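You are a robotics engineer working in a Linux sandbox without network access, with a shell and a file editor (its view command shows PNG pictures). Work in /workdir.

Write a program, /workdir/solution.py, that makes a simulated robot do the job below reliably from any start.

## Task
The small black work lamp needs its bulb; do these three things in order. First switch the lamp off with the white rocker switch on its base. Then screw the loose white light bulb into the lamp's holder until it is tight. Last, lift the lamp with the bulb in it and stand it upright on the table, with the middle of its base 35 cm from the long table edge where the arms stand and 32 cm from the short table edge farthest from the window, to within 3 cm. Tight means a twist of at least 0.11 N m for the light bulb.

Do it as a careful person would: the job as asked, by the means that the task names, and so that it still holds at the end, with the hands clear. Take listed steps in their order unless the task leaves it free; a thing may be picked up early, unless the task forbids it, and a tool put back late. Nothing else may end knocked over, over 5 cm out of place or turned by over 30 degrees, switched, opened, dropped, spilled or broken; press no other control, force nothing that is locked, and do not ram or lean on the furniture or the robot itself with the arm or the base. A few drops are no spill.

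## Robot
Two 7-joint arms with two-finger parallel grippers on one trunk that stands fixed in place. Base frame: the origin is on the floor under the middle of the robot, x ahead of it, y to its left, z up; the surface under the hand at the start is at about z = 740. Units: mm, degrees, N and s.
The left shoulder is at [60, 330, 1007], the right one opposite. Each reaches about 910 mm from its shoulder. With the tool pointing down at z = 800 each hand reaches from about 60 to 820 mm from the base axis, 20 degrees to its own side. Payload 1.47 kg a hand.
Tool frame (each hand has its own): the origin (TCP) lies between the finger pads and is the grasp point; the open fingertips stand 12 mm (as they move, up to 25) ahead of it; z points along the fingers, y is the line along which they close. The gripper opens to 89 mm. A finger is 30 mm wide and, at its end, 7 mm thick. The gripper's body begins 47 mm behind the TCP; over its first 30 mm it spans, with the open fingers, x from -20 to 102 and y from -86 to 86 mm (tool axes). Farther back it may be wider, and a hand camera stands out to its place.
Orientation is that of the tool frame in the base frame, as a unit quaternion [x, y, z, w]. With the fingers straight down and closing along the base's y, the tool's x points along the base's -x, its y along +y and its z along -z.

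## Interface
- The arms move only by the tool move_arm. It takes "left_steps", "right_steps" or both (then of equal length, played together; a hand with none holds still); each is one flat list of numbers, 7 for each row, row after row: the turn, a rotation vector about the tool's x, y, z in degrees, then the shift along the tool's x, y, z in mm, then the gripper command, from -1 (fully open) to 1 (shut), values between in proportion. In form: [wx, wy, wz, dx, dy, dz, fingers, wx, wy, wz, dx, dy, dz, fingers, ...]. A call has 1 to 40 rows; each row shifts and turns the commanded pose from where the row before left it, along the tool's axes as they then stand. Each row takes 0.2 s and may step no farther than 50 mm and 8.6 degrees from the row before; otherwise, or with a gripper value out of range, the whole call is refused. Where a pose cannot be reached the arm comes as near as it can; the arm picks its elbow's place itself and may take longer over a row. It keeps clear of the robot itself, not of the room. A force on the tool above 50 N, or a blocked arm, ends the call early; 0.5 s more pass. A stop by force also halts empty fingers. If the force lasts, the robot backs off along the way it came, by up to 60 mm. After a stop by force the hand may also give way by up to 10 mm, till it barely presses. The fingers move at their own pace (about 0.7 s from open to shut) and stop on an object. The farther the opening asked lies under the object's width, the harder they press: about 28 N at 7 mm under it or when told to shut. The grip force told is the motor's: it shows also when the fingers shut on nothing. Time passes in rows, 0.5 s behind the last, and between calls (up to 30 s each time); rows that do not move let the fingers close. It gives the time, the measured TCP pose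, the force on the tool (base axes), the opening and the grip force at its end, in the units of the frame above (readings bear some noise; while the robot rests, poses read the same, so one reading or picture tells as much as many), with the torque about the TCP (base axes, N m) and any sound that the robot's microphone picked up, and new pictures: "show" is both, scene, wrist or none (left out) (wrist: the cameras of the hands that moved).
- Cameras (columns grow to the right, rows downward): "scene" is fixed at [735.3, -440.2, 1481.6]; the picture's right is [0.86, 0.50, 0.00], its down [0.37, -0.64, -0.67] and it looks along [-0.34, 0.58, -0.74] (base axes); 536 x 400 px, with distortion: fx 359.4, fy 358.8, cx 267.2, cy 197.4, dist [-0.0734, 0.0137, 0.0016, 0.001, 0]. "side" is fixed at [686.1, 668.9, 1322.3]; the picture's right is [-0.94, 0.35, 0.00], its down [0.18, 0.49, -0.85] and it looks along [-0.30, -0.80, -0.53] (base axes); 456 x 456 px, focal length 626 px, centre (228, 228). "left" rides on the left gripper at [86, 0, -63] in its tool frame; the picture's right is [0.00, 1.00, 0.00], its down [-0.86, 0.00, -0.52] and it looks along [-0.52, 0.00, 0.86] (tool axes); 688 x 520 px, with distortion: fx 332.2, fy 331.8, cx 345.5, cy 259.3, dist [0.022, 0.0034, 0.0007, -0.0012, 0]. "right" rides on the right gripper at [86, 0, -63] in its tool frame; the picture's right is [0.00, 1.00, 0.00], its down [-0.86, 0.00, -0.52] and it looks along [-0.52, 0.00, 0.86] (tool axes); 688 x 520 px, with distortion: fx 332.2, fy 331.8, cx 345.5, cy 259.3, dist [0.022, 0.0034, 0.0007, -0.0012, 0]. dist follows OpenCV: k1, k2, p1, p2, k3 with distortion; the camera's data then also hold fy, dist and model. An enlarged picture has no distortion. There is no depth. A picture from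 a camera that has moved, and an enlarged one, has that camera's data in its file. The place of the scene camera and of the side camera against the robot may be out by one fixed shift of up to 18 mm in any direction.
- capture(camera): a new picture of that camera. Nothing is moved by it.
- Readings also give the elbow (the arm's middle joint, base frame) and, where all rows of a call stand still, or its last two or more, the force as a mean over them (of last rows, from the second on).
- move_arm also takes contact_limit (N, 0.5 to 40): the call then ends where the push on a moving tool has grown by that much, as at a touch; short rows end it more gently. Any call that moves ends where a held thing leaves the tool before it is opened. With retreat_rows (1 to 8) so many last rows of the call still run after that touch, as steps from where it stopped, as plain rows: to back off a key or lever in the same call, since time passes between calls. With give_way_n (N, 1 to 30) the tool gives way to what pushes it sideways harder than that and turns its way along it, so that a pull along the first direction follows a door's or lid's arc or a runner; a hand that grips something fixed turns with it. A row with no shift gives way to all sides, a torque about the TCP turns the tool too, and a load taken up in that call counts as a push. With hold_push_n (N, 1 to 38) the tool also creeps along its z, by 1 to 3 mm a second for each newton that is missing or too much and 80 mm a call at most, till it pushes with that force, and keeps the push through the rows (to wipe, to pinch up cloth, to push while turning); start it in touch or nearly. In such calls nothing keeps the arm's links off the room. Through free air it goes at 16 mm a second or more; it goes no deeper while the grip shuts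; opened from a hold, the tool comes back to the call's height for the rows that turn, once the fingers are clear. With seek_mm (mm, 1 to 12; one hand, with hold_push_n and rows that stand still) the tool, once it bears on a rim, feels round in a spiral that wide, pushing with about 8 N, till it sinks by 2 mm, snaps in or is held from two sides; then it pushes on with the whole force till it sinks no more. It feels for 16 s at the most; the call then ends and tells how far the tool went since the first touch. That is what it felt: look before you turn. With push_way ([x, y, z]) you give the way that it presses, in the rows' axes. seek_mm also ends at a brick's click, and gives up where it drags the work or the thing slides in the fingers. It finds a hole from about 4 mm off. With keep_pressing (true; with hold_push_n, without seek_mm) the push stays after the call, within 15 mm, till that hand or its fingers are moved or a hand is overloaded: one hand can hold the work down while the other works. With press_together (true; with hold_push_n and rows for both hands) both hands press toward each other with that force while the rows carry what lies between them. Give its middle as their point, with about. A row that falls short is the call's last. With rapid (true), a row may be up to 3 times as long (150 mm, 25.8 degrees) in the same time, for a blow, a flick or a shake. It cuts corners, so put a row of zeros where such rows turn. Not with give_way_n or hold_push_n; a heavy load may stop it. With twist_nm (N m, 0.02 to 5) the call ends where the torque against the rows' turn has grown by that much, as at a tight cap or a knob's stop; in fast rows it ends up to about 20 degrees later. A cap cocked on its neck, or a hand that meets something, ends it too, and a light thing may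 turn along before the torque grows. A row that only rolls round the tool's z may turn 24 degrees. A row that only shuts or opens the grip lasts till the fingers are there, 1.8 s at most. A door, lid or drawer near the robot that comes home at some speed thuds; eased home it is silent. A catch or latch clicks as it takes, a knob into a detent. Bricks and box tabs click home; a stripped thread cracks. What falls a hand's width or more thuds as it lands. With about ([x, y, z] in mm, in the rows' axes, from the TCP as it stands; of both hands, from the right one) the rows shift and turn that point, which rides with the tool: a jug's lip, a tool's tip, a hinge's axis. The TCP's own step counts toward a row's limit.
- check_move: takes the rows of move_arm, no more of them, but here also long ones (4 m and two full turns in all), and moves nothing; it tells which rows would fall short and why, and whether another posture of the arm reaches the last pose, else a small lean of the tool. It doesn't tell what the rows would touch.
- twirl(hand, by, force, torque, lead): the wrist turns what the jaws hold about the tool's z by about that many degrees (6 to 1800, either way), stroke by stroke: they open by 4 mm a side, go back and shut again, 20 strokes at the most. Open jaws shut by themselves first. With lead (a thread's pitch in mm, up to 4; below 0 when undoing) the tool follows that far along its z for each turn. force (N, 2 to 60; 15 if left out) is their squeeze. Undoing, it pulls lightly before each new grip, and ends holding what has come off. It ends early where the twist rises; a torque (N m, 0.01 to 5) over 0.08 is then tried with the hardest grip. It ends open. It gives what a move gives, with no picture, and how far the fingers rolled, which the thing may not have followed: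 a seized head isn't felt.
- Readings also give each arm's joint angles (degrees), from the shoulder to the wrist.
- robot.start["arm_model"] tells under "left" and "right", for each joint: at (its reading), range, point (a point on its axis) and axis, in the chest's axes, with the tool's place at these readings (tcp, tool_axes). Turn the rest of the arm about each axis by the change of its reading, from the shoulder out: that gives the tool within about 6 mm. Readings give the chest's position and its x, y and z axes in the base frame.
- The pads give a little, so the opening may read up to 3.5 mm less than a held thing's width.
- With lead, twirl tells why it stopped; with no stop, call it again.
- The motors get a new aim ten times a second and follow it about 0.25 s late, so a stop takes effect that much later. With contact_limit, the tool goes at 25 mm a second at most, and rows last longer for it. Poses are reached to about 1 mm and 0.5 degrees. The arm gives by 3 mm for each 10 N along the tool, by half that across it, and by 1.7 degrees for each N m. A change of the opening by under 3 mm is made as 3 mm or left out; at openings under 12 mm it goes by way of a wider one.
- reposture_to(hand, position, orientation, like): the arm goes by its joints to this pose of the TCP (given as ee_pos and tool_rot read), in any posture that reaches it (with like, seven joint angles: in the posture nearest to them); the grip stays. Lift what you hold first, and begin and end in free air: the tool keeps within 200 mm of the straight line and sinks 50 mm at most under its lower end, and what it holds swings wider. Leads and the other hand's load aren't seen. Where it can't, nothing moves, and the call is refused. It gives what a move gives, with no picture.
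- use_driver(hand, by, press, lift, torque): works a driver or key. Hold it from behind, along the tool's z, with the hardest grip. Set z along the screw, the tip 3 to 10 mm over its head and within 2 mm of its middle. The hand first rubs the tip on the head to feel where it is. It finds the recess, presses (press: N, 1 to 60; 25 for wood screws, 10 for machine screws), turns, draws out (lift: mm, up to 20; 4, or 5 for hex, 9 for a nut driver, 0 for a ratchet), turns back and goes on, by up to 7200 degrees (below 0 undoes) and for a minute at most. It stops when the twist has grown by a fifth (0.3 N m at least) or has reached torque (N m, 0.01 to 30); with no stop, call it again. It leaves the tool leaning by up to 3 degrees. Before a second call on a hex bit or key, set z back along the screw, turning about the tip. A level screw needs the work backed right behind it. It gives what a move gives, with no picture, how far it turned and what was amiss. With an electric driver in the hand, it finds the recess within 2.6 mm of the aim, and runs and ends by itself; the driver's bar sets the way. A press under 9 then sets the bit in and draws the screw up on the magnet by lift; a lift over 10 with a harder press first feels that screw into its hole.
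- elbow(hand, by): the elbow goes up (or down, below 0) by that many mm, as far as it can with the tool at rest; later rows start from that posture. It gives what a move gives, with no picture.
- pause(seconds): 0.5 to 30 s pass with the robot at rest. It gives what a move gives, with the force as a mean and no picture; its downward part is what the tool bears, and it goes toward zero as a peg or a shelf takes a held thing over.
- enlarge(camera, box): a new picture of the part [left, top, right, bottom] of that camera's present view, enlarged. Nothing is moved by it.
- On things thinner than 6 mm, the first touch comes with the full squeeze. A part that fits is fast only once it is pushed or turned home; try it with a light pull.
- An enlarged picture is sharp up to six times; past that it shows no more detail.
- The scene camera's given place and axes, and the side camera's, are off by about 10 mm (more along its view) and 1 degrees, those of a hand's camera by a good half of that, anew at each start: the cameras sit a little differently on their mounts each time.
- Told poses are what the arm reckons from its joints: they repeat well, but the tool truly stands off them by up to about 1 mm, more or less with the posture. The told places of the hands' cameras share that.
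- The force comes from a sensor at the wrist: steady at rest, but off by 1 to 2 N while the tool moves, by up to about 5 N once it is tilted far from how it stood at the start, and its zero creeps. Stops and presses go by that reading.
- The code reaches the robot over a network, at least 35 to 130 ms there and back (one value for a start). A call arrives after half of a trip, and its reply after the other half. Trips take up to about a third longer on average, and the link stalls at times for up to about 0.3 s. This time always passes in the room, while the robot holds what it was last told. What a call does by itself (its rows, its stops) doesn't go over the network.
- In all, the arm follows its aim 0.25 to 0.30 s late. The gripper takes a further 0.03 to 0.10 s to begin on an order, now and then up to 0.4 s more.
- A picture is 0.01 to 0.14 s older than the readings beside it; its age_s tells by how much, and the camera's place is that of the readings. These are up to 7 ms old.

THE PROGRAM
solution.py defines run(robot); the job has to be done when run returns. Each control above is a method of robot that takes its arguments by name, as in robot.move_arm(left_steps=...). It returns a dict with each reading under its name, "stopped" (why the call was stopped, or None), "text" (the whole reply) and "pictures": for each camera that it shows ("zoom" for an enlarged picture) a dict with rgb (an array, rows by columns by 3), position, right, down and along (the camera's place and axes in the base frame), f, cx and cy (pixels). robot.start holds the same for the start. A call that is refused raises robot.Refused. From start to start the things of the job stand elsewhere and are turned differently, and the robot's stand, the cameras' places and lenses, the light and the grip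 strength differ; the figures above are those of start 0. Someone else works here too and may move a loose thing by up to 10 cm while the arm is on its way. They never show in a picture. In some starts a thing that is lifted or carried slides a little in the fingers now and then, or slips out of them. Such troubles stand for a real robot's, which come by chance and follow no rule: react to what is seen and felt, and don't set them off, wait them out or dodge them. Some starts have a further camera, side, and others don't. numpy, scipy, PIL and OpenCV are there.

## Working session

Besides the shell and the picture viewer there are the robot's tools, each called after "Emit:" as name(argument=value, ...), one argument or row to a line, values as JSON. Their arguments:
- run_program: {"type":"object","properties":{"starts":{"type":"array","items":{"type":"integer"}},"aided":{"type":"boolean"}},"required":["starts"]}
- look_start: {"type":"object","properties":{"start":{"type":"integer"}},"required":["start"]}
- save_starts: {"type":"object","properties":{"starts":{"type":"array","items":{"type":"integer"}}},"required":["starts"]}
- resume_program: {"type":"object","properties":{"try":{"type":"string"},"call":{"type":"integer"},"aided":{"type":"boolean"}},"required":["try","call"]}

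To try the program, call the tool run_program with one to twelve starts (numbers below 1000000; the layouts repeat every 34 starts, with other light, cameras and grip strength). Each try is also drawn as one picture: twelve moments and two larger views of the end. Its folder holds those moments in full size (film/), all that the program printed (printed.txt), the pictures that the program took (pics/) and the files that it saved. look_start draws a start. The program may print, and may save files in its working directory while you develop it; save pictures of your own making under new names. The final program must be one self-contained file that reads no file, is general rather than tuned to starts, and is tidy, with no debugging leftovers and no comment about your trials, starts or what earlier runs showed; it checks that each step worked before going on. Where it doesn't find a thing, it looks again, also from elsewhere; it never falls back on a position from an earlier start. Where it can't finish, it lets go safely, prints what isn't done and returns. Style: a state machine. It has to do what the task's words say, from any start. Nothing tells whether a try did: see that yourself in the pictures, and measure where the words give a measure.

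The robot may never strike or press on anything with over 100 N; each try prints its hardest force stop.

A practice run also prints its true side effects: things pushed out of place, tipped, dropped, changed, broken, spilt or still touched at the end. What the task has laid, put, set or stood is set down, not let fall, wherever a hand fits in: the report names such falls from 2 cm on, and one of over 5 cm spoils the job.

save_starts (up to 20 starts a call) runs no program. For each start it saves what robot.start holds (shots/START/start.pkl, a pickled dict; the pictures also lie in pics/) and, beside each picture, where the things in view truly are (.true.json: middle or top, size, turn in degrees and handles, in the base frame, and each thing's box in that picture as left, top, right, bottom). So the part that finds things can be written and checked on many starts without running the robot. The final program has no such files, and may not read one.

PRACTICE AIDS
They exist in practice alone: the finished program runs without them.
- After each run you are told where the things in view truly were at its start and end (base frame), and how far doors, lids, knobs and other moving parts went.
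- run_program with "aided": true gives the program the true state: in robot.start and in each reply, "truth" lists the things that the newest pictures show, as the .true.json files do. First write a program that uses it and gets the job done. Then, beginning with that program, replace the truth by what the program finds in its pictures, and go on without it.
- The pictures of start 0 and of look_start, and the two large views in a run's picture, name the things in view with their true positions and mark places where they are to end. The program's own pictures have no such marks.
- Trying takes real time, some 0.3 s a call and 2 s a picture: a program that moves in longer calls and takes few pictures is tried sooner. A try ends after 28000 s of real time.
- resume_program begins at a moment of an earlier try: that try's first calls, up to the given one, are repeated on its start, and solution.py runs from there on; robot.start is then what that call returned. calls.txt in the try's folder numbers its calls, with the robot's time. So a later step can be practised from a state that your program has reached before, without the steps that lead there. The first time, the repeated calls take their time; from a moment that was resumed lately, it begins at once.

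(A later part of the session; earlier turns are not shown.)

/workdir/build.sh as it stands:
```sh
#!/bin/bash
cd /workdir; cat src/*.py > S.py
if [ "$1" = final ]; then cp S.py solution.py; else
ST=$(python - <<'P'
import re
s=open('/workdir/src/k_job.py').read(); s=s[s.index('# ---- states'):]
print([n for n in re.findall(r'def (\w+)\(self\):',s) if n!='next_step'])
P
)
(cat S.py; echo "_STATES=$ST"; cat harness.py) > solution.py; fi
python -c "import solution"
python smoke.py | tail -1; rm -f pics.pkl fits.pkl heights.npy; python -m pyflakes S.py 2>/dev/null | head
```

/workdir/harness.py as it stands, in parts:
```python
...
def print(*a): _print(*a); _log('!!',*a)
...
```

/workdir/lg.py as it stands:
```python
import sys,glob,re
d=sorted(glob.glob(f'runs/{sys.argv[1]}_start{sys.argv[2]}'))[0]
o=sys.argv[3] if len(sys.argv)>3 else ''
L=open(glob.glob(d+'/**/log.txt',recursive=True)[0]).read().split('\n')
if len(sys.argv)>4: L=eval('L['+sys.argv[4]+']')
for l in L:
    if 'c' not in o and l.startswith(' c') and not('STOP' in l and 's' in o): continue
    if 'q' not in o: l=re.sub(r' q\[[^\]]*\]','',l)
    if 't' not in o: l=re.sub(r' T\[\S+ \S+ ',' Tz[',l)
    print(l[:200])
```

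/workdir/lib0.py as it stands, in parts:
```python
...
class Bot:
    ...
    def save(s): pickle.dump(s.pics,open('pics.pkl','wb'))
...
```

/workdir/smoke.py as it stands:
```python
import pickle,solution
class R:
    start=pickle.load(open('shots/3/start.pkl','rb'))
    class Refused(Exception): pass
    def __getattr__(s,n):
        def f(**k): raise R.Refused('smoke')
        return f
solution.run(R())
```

```bash
cd /workdir && ./build.sh final >/dev/null; md5sum solution.py; python lg.py 039 371022 c,s | sed -n 40,110p | cut -c1-170; echo ------; grep -n -B14 -A8 "passed its limit" runs/028_start10219/log.txt | cut -c1-170
```

```text
957ce19966ac25fb86d11d97a348a487  solution.py
  rocker [102.00 -1.09]
  goal [530.2 15.9 740.0] unwind 56
== find_bulb cpu19 mem316
  place [500.0 0.0 740.0] 0.98
  place [536.0 -28.0 740.0] 0.75
 c31 move_ l n4 t58 [457.5 -42.8 953.3] F[0.3 0.3 0.0] Tz[-0.010] w88.8 
  option left lean9 side225 cam225 None gaps [165 113 199] cpu20
  fit BULB [500.2 0.3 818.9] ax[0.0 -0.1] sup0.92/116 pic 15
  fit BULB [532.7 42.9 765.0] ax[34.0 44.8] sup0.25/122 pic 15
== press_switch cpu22 mem325
 c34 move_ l n10 t63 [533.8 162.6 887.1] F[-0.4 0.0 0.2] Tz[0.010] w0.0 
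  option left lean20 side160 cam293 None gaps [61 5 13] cpu23
  fit LAMP [572.1 108.3 740.0] ax[0.1 0.0] sup0.89/176 pic 16
  obs lamp [571.1 107.8 740.0] mount [3.0 -1.3 6.2]
 c36 move_ l n20 conta=12.00 t71 [556.1 154.3 790.7] F[-0.1 0.6 0.3] Tz[-0.010] w0.0 
 c37 pause l n0 t72 [555.5 153.9 790.5] F[0.0 0.1 0.0] Tz[0.000] w0.0 
 c38 move_ l n3 t73 [555.3 153.6 788.5] F[0.1 0.0 0.1] Tz[0.000] w0.0 
 c39 move_ l n3 t74 [555.5 153.9 787.4] F[-0.1 0.3 0.1] Tz[-0.010] w0.0 
 c40 move_ l n3 t76 [554.5 154.4 785.4] F[0.0 0.2 0.2] Tz[-0.010] w0.0 
 c41 move_ l n3 t77 [555.4 154.1 784.0] F[0.2 0.1 1.5] Tz[-0.010] w0.0 
 c42 move_ l n3 t78 [555.2 154.1 783.2] F[-1.0 0.8 4.5] Tz[-0.010] w0.0 
 c43 move_ l n3 t79 [555.1 154.2 782.9] F[-0.9 0.8 7.4] Tz[0.000] w0.0 
 c44 move_ l n3 t81 [555.0 155.2 780.0] F[-0.5 0.6 5.7] Tz[0.000] w0.0  heard=click
 c45 move_ l n2 t82 [554.5 154.7 790.7] F[0.0 0.2 0.1] Tz[-0.010] w0.0 
 c46 move_ l n7 t84 [534.7 162.4 887.2] F[0.2 0.3 0.3] Tz[-0.020] w0.0 
== check_switch cpu26 mem329
 c47 move_ l n15 t88 [511.2 107.9 908.5] F[0.2 0.4 0.1] Tz[-0.010] w88.8 
  option left lean9 side180 cam180 None gaps [116 67 154] cpu27
  fit LAMP [571.2 108.3 740.3] ax[-0.3 -0.2] sup0.91/203 pic 18
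  obs lamp [571.0 108.1 740.0] mount [3.1 -1.1 6.3]
  rocker [103.00 0.36]
== pick_bulb cpu30 mem329
 c50 move_ l n8 t94 [486.7 -23.5 893.5] F[0.3 0.2 0.5] Tz[-0.010] w71.6 
  option left lean20 side240 cam240 None gaps [40 10 57] cpu31
  fit BULB [500.3 1.1 818.3] ax[0.1 -0.1] sup0.93/120 pic 19
 c52 move_ l n17 conta=12.00 t98 [500.1 0.6 818.7] F[0.0 0.3 0.2] Tz[-0.020] w71.6 
 c53 move_ l n1 t100 [500.6 1.0 818.8] F[-0.1 0.1 0.3] Tz[-0.020] w53.6 
 c54 move_ l n7 t102 [500.2 0.5 945.0] F[-0.1 0.4 -0.5] Tz[-0.040] w53.6 
== insert_bulb cpu31 mem349
  fit BULB [500.2 0.9 943.7] ax[0.6 0.4] sup0.88/107 pic 20
  fit BULB [500.2 1.0 943.7] ax[0.6 0.4] sup0.88/107 pic 20
 c56 move_ l n6 t105 [570.6 107.5 946.4] F[0.0 0.0 0.0] Tz[-0.020] w53.6 
  option left lean21 side240 cam240 [240] gaps [78 34 135] cpu32
  fit BULB [570.3 107.7 944.9] ax[-0.1 -0.9] sup0.91/107 pic 21
  fit BULB [570.3 107.7 944.9] ax[-0.1 -0.9] sup0.93/107 pic 21
 c58 move_ l n4 conta=12.00 t107 [571.7 108.4 926.6] F[0.1 0.3 0.1] Tz[-0.020] w53.6 
  fit BULB [571.4 108.7 925.4] ax[-0.1 0.1] sup0.91/105 pic 22
  fit BULB [571.3 108.5 925.4] ax[-0.2 -0.1] sup0.92/105 pic 22
  fit LAMP [570.9 108.6 740.1] ax[0.2 0.1] sup0.77/179 pic 22
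 c60 move_ l n17 conta=6.00 t112 [571.4 108.2 901.8] F[0.8 -0.1 0.6] Tz[-0.040] w53.6 STOP stopped in row 16 (left hand): the force on the tool changed by as much as was 
 c61 move_ l n1 t114 [571.4 108.3 901.8] F[0.0 0.4 0.5] Tz[-0.030] w72.0 
  fit LAMP [571.0 107.8 740.5] ax[-0.1 -0.2] sup0.91/176 pic 23
  fit BULB [571.4 107.8 900.0] ax[0.3 -0.1] sup0.89/83 pic 23
  height 159.5
== reach_bulb cpu34 mem349
 c63 move_ l n7 t118 [445.3 164.1 1050.0] F[-0.2 0.1 0.4] Tz[-0.030] w72.0 
 c64 repos l n0 t120 [445.6 162.5 1050.3] F[0.3 0.6 1.0] Tz[0.000] w72.0 
 c65 move_ l n5 t121 [570.5 107.4 960.8] F[-0.3 0.1 1.5] Tz[-0.040] w72.0 
 c66 move_ l n14 conta=12.00 t125 [570.4 108.6 898.2] F[-0.2 0.3 0.7] Tz[-0.030] w72.0 
  option left lean20 side280 cam280 [20 280 110] gaps [40 10 137] cpu36
== grip_bulb cpu36 mem349
  fit LAMP [571.6 107.3 741.4] ax[-0.1 -0.4] sup0.92/175 pic 24
  fit BULB [571.3 108.5 900.4] ax[-0.1 0.7] sup0.87/76 pic 24
  height 158.9
 c68 move_ l n1 t127 [571.2 107.8 898.4] F[-0.1 0.3 0.6] Tz[-0.030] w72.0 
== screw_bulb cpu37 mem349
 c69 pause l n0 t128 [571.2 107.8 899.8] F[-0.1 0.3 0.7] Tz[-0.020] w72.0 
 c70 move_ l n1 t130 [571.6 107.7 899.9] F[0.5 -0.1 0.5] Tz[-0.020] w53.2 
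 c71 move_ l n3 t131 [571.6 107.7 899.9] F[-1.9 1.0 5.9] Tz[-0.040] w53.2 
 c72 move_ l n2 t132 [571.6 107.7 899.9] F[-1.6 0.6 8.5] Tz[-0.050] w53.2 
 c73 move_ l n18 twist=0.11 t136 [571.7 107.7 898.7] F[0.1 0.0 5.3] Tz[0.000] w53.2 
------
60-  fit LAMP [558.4 26.0 739.4] ax[-0.0 -0.2] sup0.95/184 pic 16
61-  obs lamp [558.4 25.6 740.0] mount [4.1 -0.3 7.3]
62- c41 move_ r n20 conta=12.00 t94 [598.3 0.5 790.6] F[-0.3 0.0 0.2] T[-0.040 -0.110 -0.050] w0.0 q[23 36 5 104 46 30 -152] 
63- c42 move_ r n1 t95 [598.9 -1.0 789.6] F[-0.2 0.1 0.1] T[-0.070 -0.090 -0.050] w0.0 q[23 36 5 104 46 30 -152] 
64- c43 pause r n0 t96 [598.8 -0.9 789.7] F[-0.2 0.1 0.3] T[-0.060 -0.090 -0.040] w0.0 q[23 36 5 104 46 30 -152] 
65- c44 move_ r n3 t97 [598.6 -1.1 787.7] F[-0.3 0.0 0.2] T[-0.040 -0.110 -0.040] w0.0 q[24 36 3 104 48 30 -153] 
66- c45 move_ r n3 t98 [598.6 -1.2 785.7] F[-0.1 0.0 0.1] T[-0.040 -0.070 -0.030] w0.0 q[24 36 3 103 48 30 -154] 
67- c46 move_ r n3 t100 [598.7 -1.1 783.2] F[-0.2 -0.1 0.0] T[-0.030 -0.100 -0.040] w0.0 q[24 37 3 103 48 30 -154] 
68- c47 move_ r n3 t101 [598.6 -1.1 782.2] F[-0.4 0.0 1.6] T[-0.050 -0.080 -0.050] w0.0 q[24 37 3 103 48 30 -154] 
69-  TRUTH switch 9.9
70- c48 move_ r n3 t102 [598.6 -0.9 781.5] F[-1.4 -0.5 4.1] T[-0.020 -0.050 -0.030] w0.0 q[24 37 3 103 48 30 -154] 
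71-  TRUTH switch 9.5
72- c49 move_ r n3 t103 [598.8 -0.9 781.3] F[-1.7 -0.2 6.4] T[0.040 -0.010 -0.020] w0.0 q[24 37 4 103 48 30 -154] 
73-  TRUTH switch 9.1
74: c50 move_ r n3 t105 [599.5 -1.9 778.9] F[0.6 0.1 1.8] T[-0.010 -0.090 -0.040] w0.0 q[24 37 4 103 48 30 -154] STOP stopped in row 3 (right hand): the force on the tool
75-  TRUTH switch -10.0
76- c51 move_ r n2 t106 [599.1 -1.1 792.4] F[0.0 -0.2 -0.2] T[0.000 -0.060 -0.030] w0.0 q[24 36 3 103 47 31 -153] 
77- c52 move_ r n7 t108 [593.2 -33.2 882.2] F[-0.4 0.1 0.2] T[-0.070 -0.110 -0.050] w0.0 q[22 23 0 108 41 40 -147] 
78-== check_switch cpu31 mem322
79- c53 move_ r n8 t112 [427.5 -124.1 1050.2] F[-0.4 0.0 0.1] T[-0.050 -0.120 -0.050] w0.0 q[22 -23 -5 133 29 59 -135] 
80- c54 repos r n0 t119 [417.5 -109.9 1049.5] F[-0.2 0.1 0.3] T[-0.030 -0.040 0.000] w0.0 q[26 -16 2 122 8 69 130] 
81- c55 move_ r n7 t122 [544.6 -32.5 908.1] F[-0.3 -0.1 0.4] T[0.010 -0.060 -0.020] w88.4 q[26 18 3 106 7 50 131] 
82-  option right lean9 side255 cam255 None gaps [61 72 154] cpu32
```

```bash
cd /workdir && cat > solution.py <<'E'
def run(robot):
    s = robot.start
    print(s.get("stopped"), s.get("heard"))
    print(s.get("text", "")[:900])
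E
```

```text
(no output)
```

Emit:
resume_program(
  try="038_start371022",
  call=45,
)

```text
start 371022: the program ran to its end; ended at 90 s after 0 calls; force stops 1, the hardest at 50 N; side effects: lamp switch is still touched; picture: runs/040_start371022/film.png
truly, at the start (base frame, mm): lamp switch middle [564.0, 130.0, 758.0], turned to 10.0 degrees (shut -10.0, open 10.0); work lamp middle [571.0, 107.0, 790.0], turned -168.0 degrees; table corner top [530.0, -20.0, 740.0], turned -90.0 degrees; light bulb middle [500.0, 0.0, 792.0], turned -90.0 degrees; fan speed button middle [717.0, -14.0, 1073.0], slid to -0.0 (shut 0.0, open 2.0); reset button middle [722.0, -37.0, 1074.0], slid to -0.0 (shut 0.0, open 2.0); power button middle [721.0, 17.0, 1073.0], slid to -0.0 (shut 0.0, open 2.0); lamp plug middle [530.0, 284.0, 806.0], turned 0.0 degrees; memory stick middle [527.0, -90.0, 744.0], turned -10.0 degrees; memory stick middle [535.0, -121.0, 744.0], turned -1.0 degrees; memory stick middle [527.0, -151.0, 744.0], turned 8.0 degrees; lamp cord middle [541.0, 195.0, 746.0]
truly, at the end (base frame, mm): lamp switch middle [564.0, 131.0, 758.0], turned to -10.0 degrees (shut -10.0, open 10.0); work lamp middle [571.0, 107.0, 790.0], turned -168.0 degrees; table corner top [530.0, -20.0, 740.0], turned -90.0 degrees; lamp cord middle [541.0, 195.0, 746.0]; lamp plug middle [530.0, 284.0, 806.0], turned 0.0 degrees; bit case lid middle [649.0, 286.0, 759.0], turned to -0.0 degrees (shut 0.0, open 150.0); bit case middle [648.0, 286.0, 748.0], turned -50.0 degrees; light bulb middle [500.0, 0.0, 792.0], turned -90.0 degrees; cable tie middle [715.0, 261.0, 742.0], turned -90.0 degrees; memory stick middle [527.0, -90.0, 744.0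], turned -10.0 degrees; memory stick middle [535.0, -121.0, 744.0], turned -1.0 degrees; front spare board slot left latch middle [483.0, -560.0, 796.0], turned to 35.0 degrees (shut 0.0, open 35.0); rear spare board slot left latch middle [497.0, -565.0, 797.0], turned to 0.0 degrees (shut 0.0, open 35.0); screwdriver middle [855.0, 281.0, 754.0], turned 62.0 degrees; speed dial middle [564.0, -354.0, 777.0], turned to 0.0 degrees (shut 0.0, open 270.0); processor middle [500.0, -465.0, 746.0], turned -82.0 degrees
truly, parts that move: lamp switch turns from -10 (shut) to 10 (open) degrees: 10 at the start, -10 to 10 on the way, -10 at the end; fan speed button slides from 0 (shut) to 2 (open) mm: -0 at the start, -0 to -0 on the way, -0 at the end; reset button slides from 0 (shut) to 2 (open) mm: -0 at the start, -0 to -0 on the way, -0 at the end; power button slides from 0 (shut) to 2 (open) mm: -0 at the start, -0 to -0 on the way, -0 at the end; tester switch turns from -10 (shut) to 10 (open) degrees: -10 at the start, -10 to -10 on the way, -10 at the end; speed dial turns from 0 (shut) to 270 (open) degrees: 0 at the start, 0 to 0 on the way, 0 at the end; bit case lid turns from 0 (shut) to 150 (open) degrees: -0 at the start, -0 to -0 on the way, -0 at the end; front computer slot left latch turns from 0 (shut) to 35 (open) degrees: 0 at the start, 0 to 0 on the way, 0 at the end
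stopped in row 3 (left hand): the force on the tool passed its limit at 50 N (the readings are from after the stop); the commanded pose is now the measured one click
clock: 90.4
left_ee_pos: [554.0, 155.9, 780.5]
left_tool_rot: [0.832, -0.526, 0.172, -0.032]
left_force: [0.9, 0.3, 1.5]
left_ft_torque: [-0.02, 0.04, -0.01]
left_width: 0.0
left_gripper_force: 0.0
left_joint angles: [41.3, 22.2, -17.6, 132.0, 37.6, 8.3, -74.9]
left_elbow: [189.0, 237.9, 1259.1]
right_ee_pos: [465.3, -438.5, 1051.5]
right_tool_rot: [-0.193, 0.978, 0.013, 0.075]
right_force: [-0.2, -0.2, 0.4]
right_ft_torque: [0.01, -0.02, 0.0]
right_width: 88.8
right_gripper_force: 0.1
right_joint angles: [6.5, -18.5, -20.9, 122.5, -1.7, 67.7, 144.4]
right_elbow: [16.1, -353.8, 1300.0]
left joints allow a turn about the tool's z of: [180.0, -270.0]
chest position: [-0.0, -0.0, 1007.0]
chest axes: [[1.0, 0.0, 0.0], [0.0, 1.0, 0.0001], [0.0, -0.0001, 1.0]]
heard: click
stops so far: 1, the hardest at 50 N
stopped in row 3 (left hand): the force on the tool passed its limit at 50 N (the rea
```

```bash
cd /workdir && ./build.sh final >/dev/null; md5sum solution.py final_a.py
```

```text
957ce19966ac25fb86d11d97a348a487  solution.py
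957ce19966ac25fb86d11d97a348a487  final_a.py
```

Emit:
run_program(
  starts=[200501,397277,683554,637232,553817,312143,504526,101335],
)

```text
start 200501: the program ran to its end; ended at 363 s after 192 calls; force stops 0; side effects: none; picture: runs/041_start200501/film.png
truly, at the start (base frame, mm): lamp switch middle [577.0, 79.0, 758.0], turned to 10.0 degrees (shut -10.0, open 10.0); work lamp middle [599.0, 89.0, 790.0], turned -70.0 degrees; table corner top [630.0, -70.0, 740.0], turned -90.0 degrees; light bulb middle [600.0, -50.0, 792.0], turned -90.0 degrees; lamp plug middle [630.0, 234.0, 806.0], turned 0.0 degrees; lamp cord middle [557.0, 195.0, 746.0]; memory stick middle [627.0, -140.0, 744.0], turned -10.0 degrees; memory stick middle [635.0, -171.0, 744.0], turned -1.0 degrees; memory stick middle [627.0, -201.0, 744.0], turned 8.0 degrees; fan speed button middle [817.0, -64.0, 1073.0], slid to -0.0 (shut 0.0, open 2.0); reset button middle [822.0, -87.0, 1074.0], slid to -0.0 (shut 0.0, open 2.0); power button middle [821.0, -33.0, 1073.0], slid to -0.0 (shut 0.0, open 2.0); tester switch middle [662.0, -355.0, 771.0], turned to -10.0 degrees (shut -10.0, open 10.0); bit case lid middle [749.0, 236.0, 759.0], turned to -0.0 degrees (shut 0.0, open 150.0); bit case middle [748.0, 236.0, 748.0], turned -50.0 degrees; speed dial middle [664.0, -404.0, 777.0], turned to 0.0 degrees (shut 0.0, open 270.0)
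truly, at the end (base frame, mm): lamp switch middle [602.0, -38.0, 758.0], turned to -10.0 degrees (shut -10.0, open 10.0); work lamp middle [627.0, -36.0, 790.0], turned -89.0 degrees; table corner top [630.0, -70.0, 740.0], turned -90.0 degrees; front spare board slot left latch middle [583.0, -610.0, 796.0], turned to 35.0 degrees (shut 0.0, open 35.0); rear spare board slot left latch middle [597.0, -615.0, 797.0], turned to 0.0 degrees (shut 0.0, open 35.0); speed dial middle [664.0, -404.0, 777.0], turned to 0.0 degrees (shut 0.0, open 270.0); processor middle [600.0, -515.0, 746.0], turned -82.0 degrees; chip tray middle [600.0, -515.0, 743.0], turned -82.0 degrees; tester switch middle [662.0, -355.0, 771.0], turned to -10.0 degrees (shut -10.0, open 10.0); block battery middle [675.0, -452.0, 753.0], turned -90.0 degrees; lamp plug middle [630.0, 234.0, 806.0], turned 0.0 degrees; fan tester middle [675.0, -402.0, 758.0], turned -90.0 degrees; memory module middle [597.0, -685.0, 804.0], turned -90.0 degrees; coin cell clip middle [663.0, -631.0, 793.0], turned to 0.0 degrees (shut 0.0, open 35.0); coin cell middle [675.0, -631.0, 790.0], turned -90.0 degrees; socket plate middle [650.0, -685.0, 792.0], turned to -0.0 degrees (shut 0.0, open 110.0)
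truly, parts that move: lamp switch turns from -10 (shut) to 10 (open) degrees: 10 at the start, -10 to 10 on the way, -10 at the end; fan speed button slides from 0 (shut) to 2 (open) mm: -0 at the start, -0 to -0 on the way, -0 at the end; reset button slides from 0 (shut) to 2 (open) mm: -0 at the start, -0 to -0 on the way, -0 at the end; power button slides from 0 (shut) to 2 (open) mm: -0 at the start, -0 to -0 on the way, -0 at the end; tester switch turns from -10 (shut) to 10 (open) degrees: -10 at the start, -10 to -10 on the way, -10 at the end; bit case lid turns from 0 (shut) to 150 (open) degrees: -0 at the start, -0 to -0 on the way, -0 at the end; speed dial turns from 0 (shut) to 270 (open) degrees: 0 at the start, 0 to 0 on the way, 0 at the end; socket plate turns from 0 (shut) to 110 (open) degrees: -0 at the start, -0 to -0 on the way, -0 at the end
The job is done.

start 397277: the program ran to its end; ended at 500 s after 243 calls; force stops 0; side effects: none; picture: runs/041_start397277/film.png
truly, at the start (base frame, mm): lamp switch middle [654.0, 27.0, 758.0], turned to 10.0 degrees (shut -10.0, open 10.0); work lamp middle [630.0, 32.0, 790.0], turned 75.0 degrees; table corner top [630.0, -120.0, 740.0], turned -90.0 degrees; light bulb middle [600.0, -100.0, 792.0], turned -90.0 degrees; memory stick middle [627.0, -190.0, 744.0], turned -10.0 degrees; lamp plug middle [630.0, 184.0, 806.0], turned 0.0 degrees; memory stick middle [627.0, -251.0, 744.0], turned 8.0 degrees; memory stick middle [635.0, -221.0, 744.0], turned -1.0 degrees; fan speed button middle [817.0, -114.0, 1073.0], slid to -0.0 (shut 0.0, open 2.0); reset button middle [822.0, -137.0, 1074.0], slid to -0.0 (shut 0.0, open 2.0); power button middle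 [821.0, -83.0, 1073.0], slid to -0.0 (shut 0.0, open 2.0); lamp cord middle [606.0, 58.0, 747.0]; tester switch middle [662.0, -405.0, 771.0], turned to -10.0 degrees (shut -10.0, open 10.0)
truly, at the end (base frame, mm): lamp switch middle [607.0, -90.0, 758.0], turned to -10.0 degrees (shut -10.0, open 10.0); work lamp middle [631.0, -86.0, 790.0], turned -84.0 degrees; table corner top [630.0, -120.0, 740.0], turned -90.0 degrees; speed dial middle [664.0, -454.0, 777.0], turned to 0.0 degrees (shut 0.0, open 270.0); tester switch middle [662.0, -405.0, 771.0], turned to -10.0 degrees (shut -10.0, open 10.0); processor middle [600.0, -565.0, 746.0], turned -82.0 degrees; front spare board slot left latch middle [583.0, -660.0, 796.0], turned to 35.0 degrees (shut 0.0, open 35.0); chip tray middle [600.0, -565.0, 743.0], turned -82.0 degrees; fan tester middle [675.0, -452.0, 758.0], turned -90.0 degrees; rear spare board slot left latch middle [597.0, -665.0, 797.0], turned to 0.0 degrees (shut 0.0, open 35.0); block battery middle [675.0, -502.0, 753.0], turned -90.0 degrees; memory stick middle [627.0, -251.0, 744.0], turned 8.0 degrees; coin cell clip middle [663.0, -681.0, 793.0], turned to 0.0 degrees (shut 0.0, open 35.0); memory module middle [597.0, -735.0, 804.0], turned -90.0 degrees; lamp plug middle [630.0, 184.0, 806.0], turned 0.0 degrees; coin cell middle [675.0, -681.0, 790.0], turned -90.0 degrees
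truly, parts that move: lamp switch turns from -10 (shut) to 10 (open) degrees: 10 at the start, -10 to 10 on the way, -10 at the end; fan speed button slides from 0 (shut) to 2 (open) mm: -0 at the start, -0 to -0 on the way, -0 at the end; reset button slides from 0 (shut) to 2 (open) mm: -0 at the start, -0 to -0 on the way, -0 at the end; power button slides from 0 (shut) to 2 (open) mm: -0 at the start, -0 to -0 on the way, -0 at the end; tester switch turns from -10 (shut) to 10 (open) degrees: -10 at the start, -10 to -10 on the way, -10 at the end; bit case lid turns from 0 (shut) to 150 (open) degrees: -0 at the start, -0 to -0 on the way, -0 at the end; front radiator rotor turns from 0 (shut) to 360 (open) degrees: -0 at the start, -0 to -0 on the way, -0 at the end; speed dial turns from 0 (shut) to 270 (open) degrees: 0 at the start, 0 to 0 on the way, 0 at the end
carry_lamp: the lamp slid in the fingers
The job is done.

start 683554: the program ran to its end; ended at 423 s after 240 calls; force stops 0; side effects: none; picture: runs/041_start683554/film.png
truly, at the start (base frame, mm): lamp switch middle [591.0, 171.0, 758.0], turned to 10.0 degrees (shut -10.0, open 10.0); work lamp middle [567.0, 164.0, 790.0], turned 102.0 degrees; table corner top [530.0, -20.0, 740.0], turned -90.0 degrees; lamp plug middle [530.0, 284.0, 806.0], turned 0.0 degrees; light bulb middle [500.0, 0.0, 792.0], turned -90.0 degrees; lamp cord middle [557.0, 197.0, 751.0]; reset button middle [722.0, -37.0, 1074.0], slid to -0.0 (shut 0.0, open 2.0); fan speed button middle [717.0, -14.0, 1073.0], slid to -0.0 (shut 0.0, open 2.0); bit case lid middle [649.0, 286.0, 759.0], turned to -0.0 degrees (shut 0.0, open 150.0); bit case middle [648.0, 286.0, 748.0],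 turned -50.0 degrees; power button middle [721.0, 17.0, 1073.0], slid to -0.0 (shut 0.0, open 2.0); memory stick middle [527.0, -90.0, 744.0], turned -10.0 degrees; memory stick middle [527.0, -151.0, 744.0], turned 8.0 degrees; memory stick middle [535.0, -121.0, 744.0], turned -1.0 degrees; tester switch middle [562.0, -305.0, 771.0], turned to -10.0 degrees (shut -10.0, open 10.0); cable tie middle [715.0, 261.0, 742.0], turned -90.0 degrees
truly, at the end (base frame, mm): lamp switch middle [514.0, 35.0, 758.0], turned to -10.0 degrees (shut -10.0, open 10.0); work lamp middle [532.0, 17.0, 790.0], turned -141.0 degrees; table corner top [530.0, -20.0, 740.0], turned -90.0 degrees; lamp plug middle [530.0, 284.0, 806.0], turned 0.0 degrees; coin cell middle [575.0, -581.0, 790.0], turned -90.0 degrees; tester switch middle [562.0, -305.0, 771.0], turned to -10.0 degrees (shut -10.0, open 10.0); fan tester middle [575.0, -352.0, 758.0], turned -90.0 degrees; socket plate middle [550.0, -635.0, 792.0], turned to -0.0 degrees (shut 0.0, open 110.0); spare mainboard middle [555.0, -635.0, 803.0], turned -90.0 degrees; socket lever middle [548.0, -667.0, 792.0], turned to -0.0 degrees (shut 0.0, open 110.0); mainboard box middle [555.0, -635.0, 762.0], turned -90.0 degrees; bit case lid middle [649.0, 286.0, 759.0], turned to -0.0 degrees (shut 0.0, open 150.0); standoff middle [712.0, -464.0, 757.0], turned 38.0 degrees; bit case middle [648.0, 286.0, 748.0], turned -50.0 degrees; fan screw middle [729.0, -483.0, 757.0], turned 111.0 degrees; lamp cord middle [518.0, 180.0, 750.0]
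truly, parts that move: lamp switch turns from -10 (shut) to 10 (open) degrees: 10 at the start, -10 to 10 on the way, -10 at the end; reset button slides from 0 (shut) to 2 (open) mm: -0 at the start, -0 to -0 on the way, -0 at the end; fan speed button slides from 0 (shut) to 2 (open) mm: -0 at the start, -0 to -0 on the way, -0 at the end; bit case lid turns from 0 (shut) to 150 (open) degrees: -0 at the start, -0 to -0 on the way, -0 at the end; power button slides from 0 (shut) to 2 (open) mm: -0 at the start, -0 to -0 on the way, -0 at the end; tester switch turns from -10 (shut) to 10 (open) degrees: -10 at the start, -10 to -10 on the way, -10 at the end; speed dial turns from 0 (shut) to 270 (open) degrees: 0 at the start, 0 to 0 on the way, 0 at the end; front computer slot left latch turns from 0 (shut) to 35 (open) degrees: 0 at the start, 0 to 0 on the way, 0 at the end
The job is done.

start 637232: the program ran to its end; ended at 490 s after 264 calls; force stops 0; side effects: none; picture: runs/041_start637232/film.png
truly, at the start (base frame, mm): lamp switch middle [512.0, 123.0, 758.0], turned to 10.0 degrees (shut -10.0, open 10.0); work lamp middle [535.0, 131.0, 790.0], turned -75.0 degrees; table corner top [530.0, -20.0, 740.0], turned -90.0 degrees; lamp plug middle [530.0, 284.0, 806.0], turned 0.0 degrees; light bulb middle [500.0, 0.0, 792.0], turned -90.0 degrees; lamp cord middle [468.0, 235.0, 746.0]; reset button middle [722.0, -37.0, 1074.0], slid to -0.0 (shut 0.0, open 2.0); fan speed button middle [717.0, -14.0, 1073.0], slid to -0.0 (shut 0.0, open 2.0); memory stick middle [527.0, -90.0, 744.0], turned -10.0 degrees; memory stick middle [527.0, -151.0, 744.0], turned 8.0 degrees; memory stick middle [535.0, -121.0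, 744.0], turned -1.0 degrees; power button middle [721.0, 17.0, 1073.0], slid to -0.0 (shut 0.0, open 2.0); bit case lid middle [649.0, 286.0, 759.0], turned to -0.0 degrees (shut 0.0, open 150.0); tester switch middle [562.0, -305.0, 771.0], turned to -10.0 degrees (shut -10.0, open 10.0); bit case middle [648.0, 286.0, 748.0], turned -50.0 degrees; speed dial middle [564.0, -354.0, 777.0], turned to 0.0 degrees (shut 0.0, open 270.0)
truly, at the end (base frame, mm): lamp switch middle [505.0, 15.0, 758.0], turned to -10.0 degrees (shut -10.0, open 10.0); work lamp middle [530.0, 16.0, 790.0], turned -94.0 degrees; table corner top [530.0, -20.0, 740.0], turned -90.0 degrees; front spare board slot left latch middle [483.0, -560.0, 796.0], turned to 35.0 degrees (shut 0.0, open 35.0); rear spare board slot left latch middle [497.0, -565.0, 797.0], turned to 0.0 degrees (shut 0.0, open 35.0); lamp plug middle [530.0, 284.0, 806.0], turned 0.0 degrees; speed dial middle [564.0, -354.0, 777.0], turned to 0.0 degrees (shut 0.0, open 270.0); processor middle [500.0, -465.0, 746.0], turned -82.0 degrees; coin cell clip middle [563.0, -581.0, 793.0], turned to 0.0 degrees (shut 0.0, open 35.0); chip tray middle [500.0, -465.0, 743.0], turned -82.0 degrees; memory module middle [497.0, -635.0, 804.0], turned -90.0 degrees; coin cell middle [575.0, -581.0, 790.0], turned -90.0 degrees; block battery middle [575.0, -402.0, 753.0], turned -90.0 degrees; tester switch middle [562.0, -305.0, 771.0], turned to -10.0 degrees (shut -10.0, open 10.0); fan tester middle [575.0, -352.0, 758.0], turned -90.0 degrees; socket plate middle [550.0, -635.0, 792.0], turned to -0.0 degrees (shut 0.0, open 110.0)
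truly, parts that move: lamp switch turns from -10 (shut) to 10 (open) degrees: 10 at the start, -10 to 10 on the way, -10 at the end; reset button slides from 0 (shut) to 2 (open) mm: -0 at the start, -0 to -0 on the way, -0 at the end; fan speed button slides from 0 (shut) to 2 (open) mm: -0 at the start, -0 to -0 on the way, -0 at the end; power button slides from 0 (shut) to 2 (open) mm: -0 at the start, -0 to -0 on the way, -0 at the end; bit case lid turns from 0 (shut) to 150 (open) degrees: -0 at the start, -0 to -0 on the way, -0 at the end; tester switch turns from -10 (shut) to 10 (open) degrees: -10 at the start, -10 to -10 on the way, -10 at the end; speed dial turns from 0 (shut) to 270 (open) degrees: 0 at the start, 0 to 0 on the way, 0 at the end; front radiator rotor turns from 0 (shut) to 360 (open) degrees: -0 at the start, -0 to -0 on the way, -0 at the end
lift_lamp: the lamp slid in the fingers
lift_lamp: the lamp slid in the fingers
carry_lamp: the lamp slid in the fingers
The job is done.

start 553817: the program ran to its end; ended at 423 s after 236 calls; force stops 0; side effects: none; picture: runs/041_start553817/film.png
truly, at the start (base frame, mm): lamp switch middle [600.0, 69.0, 758.0], turned to 10.0 degrees (shut -10.0, open 10.0); work lamp middle [612.0, 48.0, 790.0], turned -155.0 degrees; table corner top [580.0, -70.0, 740.0], turned -90.0 degrees; light bulb middle [550.0, -50.0, 792.0], turned -90.0 degrees; memory stick middle [577.0, -201.0, 744.0], turned 8.0 degrees; memory stick middle [577.0, -140.0, 744.0], turned -10.0 degrees; memory stick middle [585.0, -171.0, 744.0], turned -1.0 degrees; tester switch middle [612.0, -355.0, 771.0], turned to -10.0 degrees (shut -10.0, open 10.0); speed dial middle [614.0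, -404.0, 777.0], turned to 0.0 degrees (shut 0.0, open 270.0); reset button middle [772.0, -87.0, 1074.0], slid to -0.0 (shut 0.0, open 2.0); fan speed button middle [767.0, -64.0, 1073.0], slid to -0.0 (shut 0.0, open 2.0); fan tester middle [625.0, -402.0, 758.0], turned -90.0 degrees; lamp plug middle [580.0, 234.0, 806.0], turned 0.0 degrees; power button middle [771.0, -33.0, 1073.0], slid to -0.0 (shut 0.0, open 2.0); block battery middle [625.0, -452.0, 753.0], turned -90.0 degrees; processor middle [550.0, -515.0, 746.0], turned -82.0 degrees
truly, at the end (base frame, mm): lamp switch middle [560.0, -19.0, 758.0], turned to -10.0 degrees (shut -10.0, open 10.0); work lamp middle [578.0, -36.0, 790.0], turned -138.0 degrees; table corner top [580.0, -70.0, 740.0], turned -90.0 degrees; speed dial middle [614.0, -404.0, 777.0], turned to 0.0 degrees (shut 0.0, open 270.0); front spare board slot left latch middle [533.0, -610.0, 796.0], turned to 35.0 degrees (shut 0.0, open 35.0); rear spare board slot left latch middle [547.0, -615.0, 797.0], turned to 0.0 degrees (shut 0.0, open 35.0); processor middle [550.0, -515.0, 746.0], turned -82.0 degrees; tester switch middle [612.0, -355.0, 771.0], turned to -10.0 degrees (shut -10.0, open 10.0); chip tray middle [550.0, -515.0, 743.0], turned -82.0 degrees; block battery middle [625.0, -452.0, 753.0], turned -90.0 degrees; fan tester middle [625.0, -402.0, 758.0], turned -90.0 degrees; lamp plug middle [580.0, 234.0, 806.0], turned 0.0 degrees; coin cell clip middle [613.0, -631.0, 793.0], turned to 0.0 degrees (shut 0.0, open 35.0); memory module middle [547.0, -685.0, 804.0], turned -90.0 degrees; coin cell middle [625.0, -631.0, 790.0], turned -90.0 degrees; socket plate middle [600.0, -685.0, 792.0], turned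 to -0.0 degrees (shut 0.0, open 110.0)
truly, parts that move: lamp switch turns from -10 (shut) to 10 (open) degrees: 10 at the start, -10 to 10 on the way, -10 at the end; tester switch turns from -10 (shut) to 10 (open) degrees: -10 at the start, -10 to -10 on the way, -10 at the end; speed dial turns from 0 (shut) to 270 (open) degrees: 0 at the start, 0 to 0 on the way, 0 at the end; reset button slides from 0 (shut) to 2 (open) mm: -0 at the start, -0 to -0 on the way, -0 at the end; fan speed button slides from 0 (shut) to 2 (open) mm: -0 at the start, -0 to -0 on the way, -0 at the end; power button slides from 0 (shut) to 2 (open) mm: -0 at the start, -0 to -0 on the way, -0 at the end; bit case lid turns from 0 (shut) to 150 (open) degrees: -0 at the start, -0 to -0 on the way, -0 at the end; front radiator rotor turns from 0 (shut) to 360 (open) degrees: -0 at the start, -0 to -0 on the way, -0 at the end
The job is done.

start 312143: the program ran to its end; ended at 501 s after 311 calls; force stops 0; side effects: none; picture: runs/041_start312143/film.png
truly, at the start (base frame, mm): lamp switch middle [670.0, -18.0, 758.0], turned to 10.0 degrees (shut -10.0, open 10.0); work lamp middle [648.0, -7.0, 790.0], turned 59.0 degrees; table corner top [580.0, -120.0, 740.0], turned -90.0 degrees; light bulb middle [550.0, -100.0, 792.0], turned -90.0 degrees; reset button middle [772.0, -137.0, 1074.0], slid to -0.0 (shut 0.0, open 2.0); fan speed button middle [767.0, -114.0, 1073.0], slid to -0.0 (shut 0.0, open 2.0); lamp plug middle [580.0, 184.0, 806.0], turned 0.0 degrees; power button middle [771.0, -83.0, 1073.0], slid to -0.0 (shut 0.0, open 2.0); memory stick middle [577.0, -190.0, 744.0], turned -10.0 degrees; memory stick middle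 [577.0, -251.0, 744.0], turned 8.0 degrees; memory stick middle [585.0, -221.0, 744.0], turned -1.0 degrees; tester switch middle [612.0, -405.0, 771.0], turned to -10.0 degrees (shut -10.0, open 10.0); lamp cord middle [590.0, 41.0, 747.0]; speed dial middle [614.0, -454.0, 777.0], turned to 0.0 degrees (shut 0.0, open 270.0)
truly, at the end (base frame, mm): lamp switch middle [576.0, -100.0, 758.0], turned to -10.0 degrees (shut -10.0, open 10.0); work lamp middle [588.0, -78.0, 790.0], turned -33.0 degrees; table corner top [580.0, -120.0, 740.0], turned -90.0 degrees; speed dial middle [614.0, -454.0, 777.0], turned to 0.0 degrees (shut 0.0, open 270.0); tester switch middle [612.0, -405.0, 771.0], turned to -10.0 degrees (shut -10.0, open 10.0); fan tester middle [625.0, -452.0, 758.0], turned -90.0 degrees; processor middle [550.0, -565.0, 746.0], turned -82.0 degrees; block battery middle [625.0, -502.0, 753.0], turned -90.0 degrees; chip tray middle [550.0, -565.0, 743.0], turned -82.0 degrees; front spare board slot left latch middle [533.0, -660.0, 796.0], turned to 35.0 degrees (shut 0.0, open 35.0); rear spare board slot left latch middle [547.0, -665.0, 797.0], turned to 0.0 degrees (shut 0.0, open 35.0); memory stick middle [577.0, -251.0, 744.0], turned 8.0 degrees; coin cell clip middle [613.0, -681.0, 793.0], turned to 0.0 degrees (shut 0.0, open 35.0); lamp plug middle [580.0, 184.0, 806.0], turned 0.0 degrees; coin cell middle [625.0, -681.0, 790.0], turned -90.0 degrees; memory module middle [547.0, -735.0, 804.0], turned -90.0 degrees
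truly, parts that move: lamp switch turns from -10 (shut) to 10 (open) degrees: 10 at the start, -10 to 10 on the way, -10 at the end; reset button slides from 0 (shut) to 2 (open) mm: -0 at the start, -0 to -0 on the way, -0 at the end; fan speed button slides from 0 (shut) to 2 (open) mm: -0 at the start, -0 to -0 on the way, -0 at the end; power button slides from 0 (shut) to 2 (open) mm: -0 at the start, -0 to -0 on the way, -0 at the end; tester switch turns from -10 (shut) to 10 (open) degrees: -10 at the start, -10 to -10 on the way, -10 at the end; speed dial turns from 0 (shut) to 270 (open) degrees: 0 at the start, 0 to 0 on the way, 0 at the end; bit case lid turns from 0 (shut) to 150 (open) degrees: -0 at the start, -0 to -0 on the way, -0 at the end; front computer slot left latch turns from 0 (shut) to 35 (open) degrees: 0 at the start, 0 to 0 on the way, 0 at the end
The job is done.

start 504526: the program ran to its end; ended at 421 s after 233 calls; force stops 0; side effects: none; picture: runs/041_start504526/film.png
truly, at the start (base frame, mm): lamp switch middle [586.0, 141.0, 758.0], turned to 10.0 degrees (shut -10.0, open 10.0); work lamp middle [564.0, 130.0, 790.0], turned 112.0 degrees; table corner top [580.0, -70.0, 740.0], turned -90.0 degrees; light bulb middle [550.0, -50.0, 792.0], turned -90.0 degrees; fan speed button middle [767.0, -64.0, 1073.0], slid to -0.0 (shut 0.0, open 2.0); reset button middle [772.0, -87.0, 1074.0], slid to -0.0 (shut 0.0, open 2.0); power button middle [771.0, -33.0, 1073.0], slid to -0.0 (shut 0.0, open 2.0); memory stick middle [577.0, -140.0, 744.0], turned -10.0 degrees; memory stick middle [585.0, -171.0, 744.0], turned -1.0 degrees; memory stick middle [577.0, -201.0, 744.0], turned 8.0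 degrees; lamp plug middle [580.0, 234.0, 806.0], turned 0.0 degrees; lamp cord middle [570.0, 170.0, 749.0]; tester switch middle [612.0, -355.0, 771.0], turned to -10.0 degrees (shut -10.0, open 10.0); front radiator rotor middle [884.0, -141.0, 941.0], turned to -0.0 degrees (shut 0.0, open 360.0); speed dial middle [614.0, -404.0, 777.0], turned to 0.0 degrees (shut 0.0, open 270.0)
truly, at the end (base frame, mm): lamp switch middle [563.0, -18.0, 758.0], turned to -10.0 degrees (shut -10.0, open 10.0); work lamp middle [582.0, -34.0, 790.0], turned -136.0 degrees; table corner top [580.0, -70.0, 740.0], turned -90.0 degrees; speed dial middle [614.0, -404.0, 777.0], turned to 0.0 degrees (shut 0.0, open 270.0); front spare board slot left latch middle [533.0, -610.0, 796.0], turned to 35.0 degrees (shut 0.0, open 35.0); rear spare board slot left latch middle [547.0, -615.0, 797.0], turned to 0.0 degrees (shut 0.0, open 35.0); processor middle [550.0, -515.0, 746.0], turned -82.0 degrees; tester switch middle [612.0, -355.0, 771.0], turned to -10.0 degrees (shut -10.0, open 10.0); chip tray middle [550.0, -515.0, 743.0], turned -82.0 degrees; block battery middle [625.0, -452.0, 753.0], turned -90.0 degrees; fan tester middle [625.0, -402.0, 758.0], turned -90.0 degrees; lamp plug middle [580.0, 234.0, 806.0], turned 0.0 degrees; coin cell clip middle [613.0, -631.0, 793.0], turned to 0.0 degrees (shut 0.0, open 35.0); memory module middle [547.0, -685.0, 804.0], turned -90.0 degrees; coin cell middle [625.0, -631.0, 790.0], turned -90.0 degrees; socket plate middle [600.0, -685.0, 792.0], turned to -0.0 degrees (shut 0.0, open 110.0)
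truly, parts that move: lamp switch turns from -10 (shut) to 10 (open) degrees: 10 at the start, -10 to 10 on the way, -10 at the end; fan speed button slides from 0 (shut) to 2 (open) mm: -0 at the start, -0 to -0 on the way, -0 at the end; reset button slides from 0 (shut) to 2 (open) mm: -0 at the start, -0 to -0 on the way, -0 at the end; power button slides from 0 (shut) to 2 (open) mm: -0 at the start, -0 to -0 on the way, -0 at the end; tester switch turns from -10 (shut) to 10 (open) degrees: -10 at the start, -10 to -10 on the way, -10 at the end; front radiator rotor turns from 0 (shut) to 360 (open) degrees: -0 at the start, -0 to -0 on the way, -0 at the end; speed dial turns from 0 (shut) to 270 (open) degrees: 0 at the start, 0 to 0 on the way, 0 at the end; bit case lid turns from 0 (shut) to 150 (open) degrees: -0 at the start, -0 to -0 on the way, -0 at the end
The job is done.

start 101335: the program ran to its end; ended at 436 s after 247 calls; force stops 0; side effects: none; picture: runs/041_start101335/film.png
truly, at the start (base frame, mm): lamp switch middle [592.0, -40.0, 758.0], turned to 10.0 degrees (shut -10.0, open 10.0); work lamp middle [595.0, -15.0, 790.0], turned -11.0 degrees; table corner top [630.0, -120.0, 740.0], turned -90.0 degrees; light bulb middle [600.0, -100.0, 792.0], turned -90.0 degrees; lamp plug middle [630.0, 184.0, 806.0], turned 0.0 degrees; lamp cord middle [559.0, 77.0, 747.0]; memory stick middle [627.0, -251.0, 744.0], turned 8.0 degrees; memory stick middle [627.0, -190.0, 744.0], turned -10.0 degrees; memory stick middle [635.0, -221.0, 744.0], turned -1.0 degrees; tester switch middle [662.0, -405.0, 771.0], turned to -10.0 degrees (shut -10.0, open 10.0); reset button middle [822.0, -137.0, 1074.0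], slid to -0.0 (shut 0.0, open 2.0); fan speed button middle [817.0, -114.0, 1073.0], slid to -0.0 (shut 0.0, open 2.0); speed dial middle [664.0, -454.0, 777.0], turned to 0.0 degrees (shut 0.0, open 270.0)
truly, at the end (base frame, mm): lamp switch middle [606.0, -91.0, 758.0], turned to -10.0 degrees (shut -10.0, open 10.0); work lamp middle [631.0, -88.0, 790.0], turned -87.0 degrees; table corner top [630.0, -120.0, 740.0], turned -90.0 degrees; speed dial middle [664.0, -454.0, 777.0], turned to 0.0 degrees (shut 0.0, open 270.0); tester switch middle [662.0, -405.0, 771.0], turned to -10.0 degrees (shut -10.0, open 10.0); processor middle [600.0, -565.0, 746.0], turned -82.0 degrees; front spare board slot left latch middle [583.0, -660.0, 796.0], turned to 35.0 degrees (shut 0.0, open 35.0); chip tray middle [600.0, -565.0, 743.0], turned -82.0 degrees; fan tester middle [675.0, -452.0, 758.0], turned -90.0 degrees; rear spare board slot left latch middle [597.0, -665.0, 797.0], turned to 0.0 degrees (shut 0.0, open 35.0); block battery middle [675.0, -502.0, 753.0], turned -90.0 degrees; memory stick middle [627.0, -251.0, 744.0], turned 8.0 degrees; lamp plug middle [630.0, 184.0, 806.0], turned 0.0 degrees; memory module middle [597.0, -735.0, 804.0], turned -90.0 degrees; coin cell middle [675.0, -681.0, 790.0], turned -90.0 degrees; memory stick middle [635.0, -221.0, 744.0], turned -1.0 degrees
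truly, parts that move: lamp switch turns from -10 (shut) to 10 (open) degrees: 10 at the start, -10 to 10 on the way, -10 at the end; tester switch turns from -10 (shut) to 10 (open) degrees: -10 at the start, -10 to -10 on the way, -10 at the end; reset button slides from 0 (shut) to 2 (open) mm: -0 at the start, -0 to -0 on the way, -0 at the end; fan speed button slides from 0 (shut) to 2 (open) mm: -0 at the start, -0 to -0 on the way, -0 at the end; speed dial turns from 0 (shut) to 270 (open) degrees: 0 at the start, 0 to 0 on the way, 0 at the end; bit case lid turns from 0 (shut) to 150 (open) degrees: -0 at the start, -0 to -0 on the way, -0 at the end; power button slides from 0 (shut) to 2 (open) mm: -0 at the start, -0 to -0 on the way, -0 at the end; front radiator rotor turns from 0 (shut) to 360 (open) degrees: -0 at the start, -0 to -0 on the way, -0 at the end
The job is done.
```

```bash
cd /workdir && md5sum solution.py final_a.py && md5sum runs/038_*/solution.py runs/041_*/solution.py | cut -c1-32 | sort | uniq -c && for d in runs/038_* runs/041_*; do echo "$d: $(tr '\n' '|' < $d/printed.txt)"; done; ls runs/041_start200501/film | head -20
python - <<'E'
import glob
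from PIL import Image, ImageDraw
ds=sorted(glob.glob('runs/038_*'))+sorted(glob.glob('runs/041_*'))
W,H=400,300
M=Image.new('RGB',(4*W,4*H))
for k,d in enumerate(ds):
    im=Image.open(d+'/film.png').convert('RGB')
    t=im.crop((52,600,588,1000)).resize((W,H),Image.LANCZOS)
    ImageDraw.Draw(t).text((4,4),d[5:],fill=(0,255,255))
    M.paste(t,(k%4*W,k//4*H))
M.save('v/ends.png')
E
```

```text
957ce19966ac25fb86d11d97a348a487  solution.py
957ce19966ac25fb86d11d97a348a487  final_a.py
     16 957ce19966ac25fb86d11d97a348a487
runs/038_start355676: The job is done.|
runs/038_start371022: The job is done.|
runs/038_start409711: The job is done.|
runs/038_start453138: The job is done.|
runs/038_start463312: The job is done.|
runs/038_start690095: The job is done.|
runs/038_start836093: carry_lamp: the lamp slid in the fingers|The job is done.|
runs/038_start889870: The job is done.|
runs/041_start101335: The job is done.|
runs/041_start200501: The job is done.|
runs/041_start312143: The job is done.|
runs/041_start397277: carry_lamp: the lamp slid in the fingers|The job is done.|
runs/041_start504526: The job is done.|
runs/041_start553817: The job is done.|
runs/041_start637232: lift_lamp: the lamp slid in the fingers|lift_lamp: the lamp slid in the fingers|carry_lamp: the lamp slid in the fingers|The job is done.|
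runs/041_start683554: The job is done.|
00_0s.png
01_17s.png
02_47s.png
03_68s.png
04_85s.png
05_113s.png
06_141s.png
07_178s.png
08_214s.png
09_254s.png
10_317s.png
11_363s.png
```

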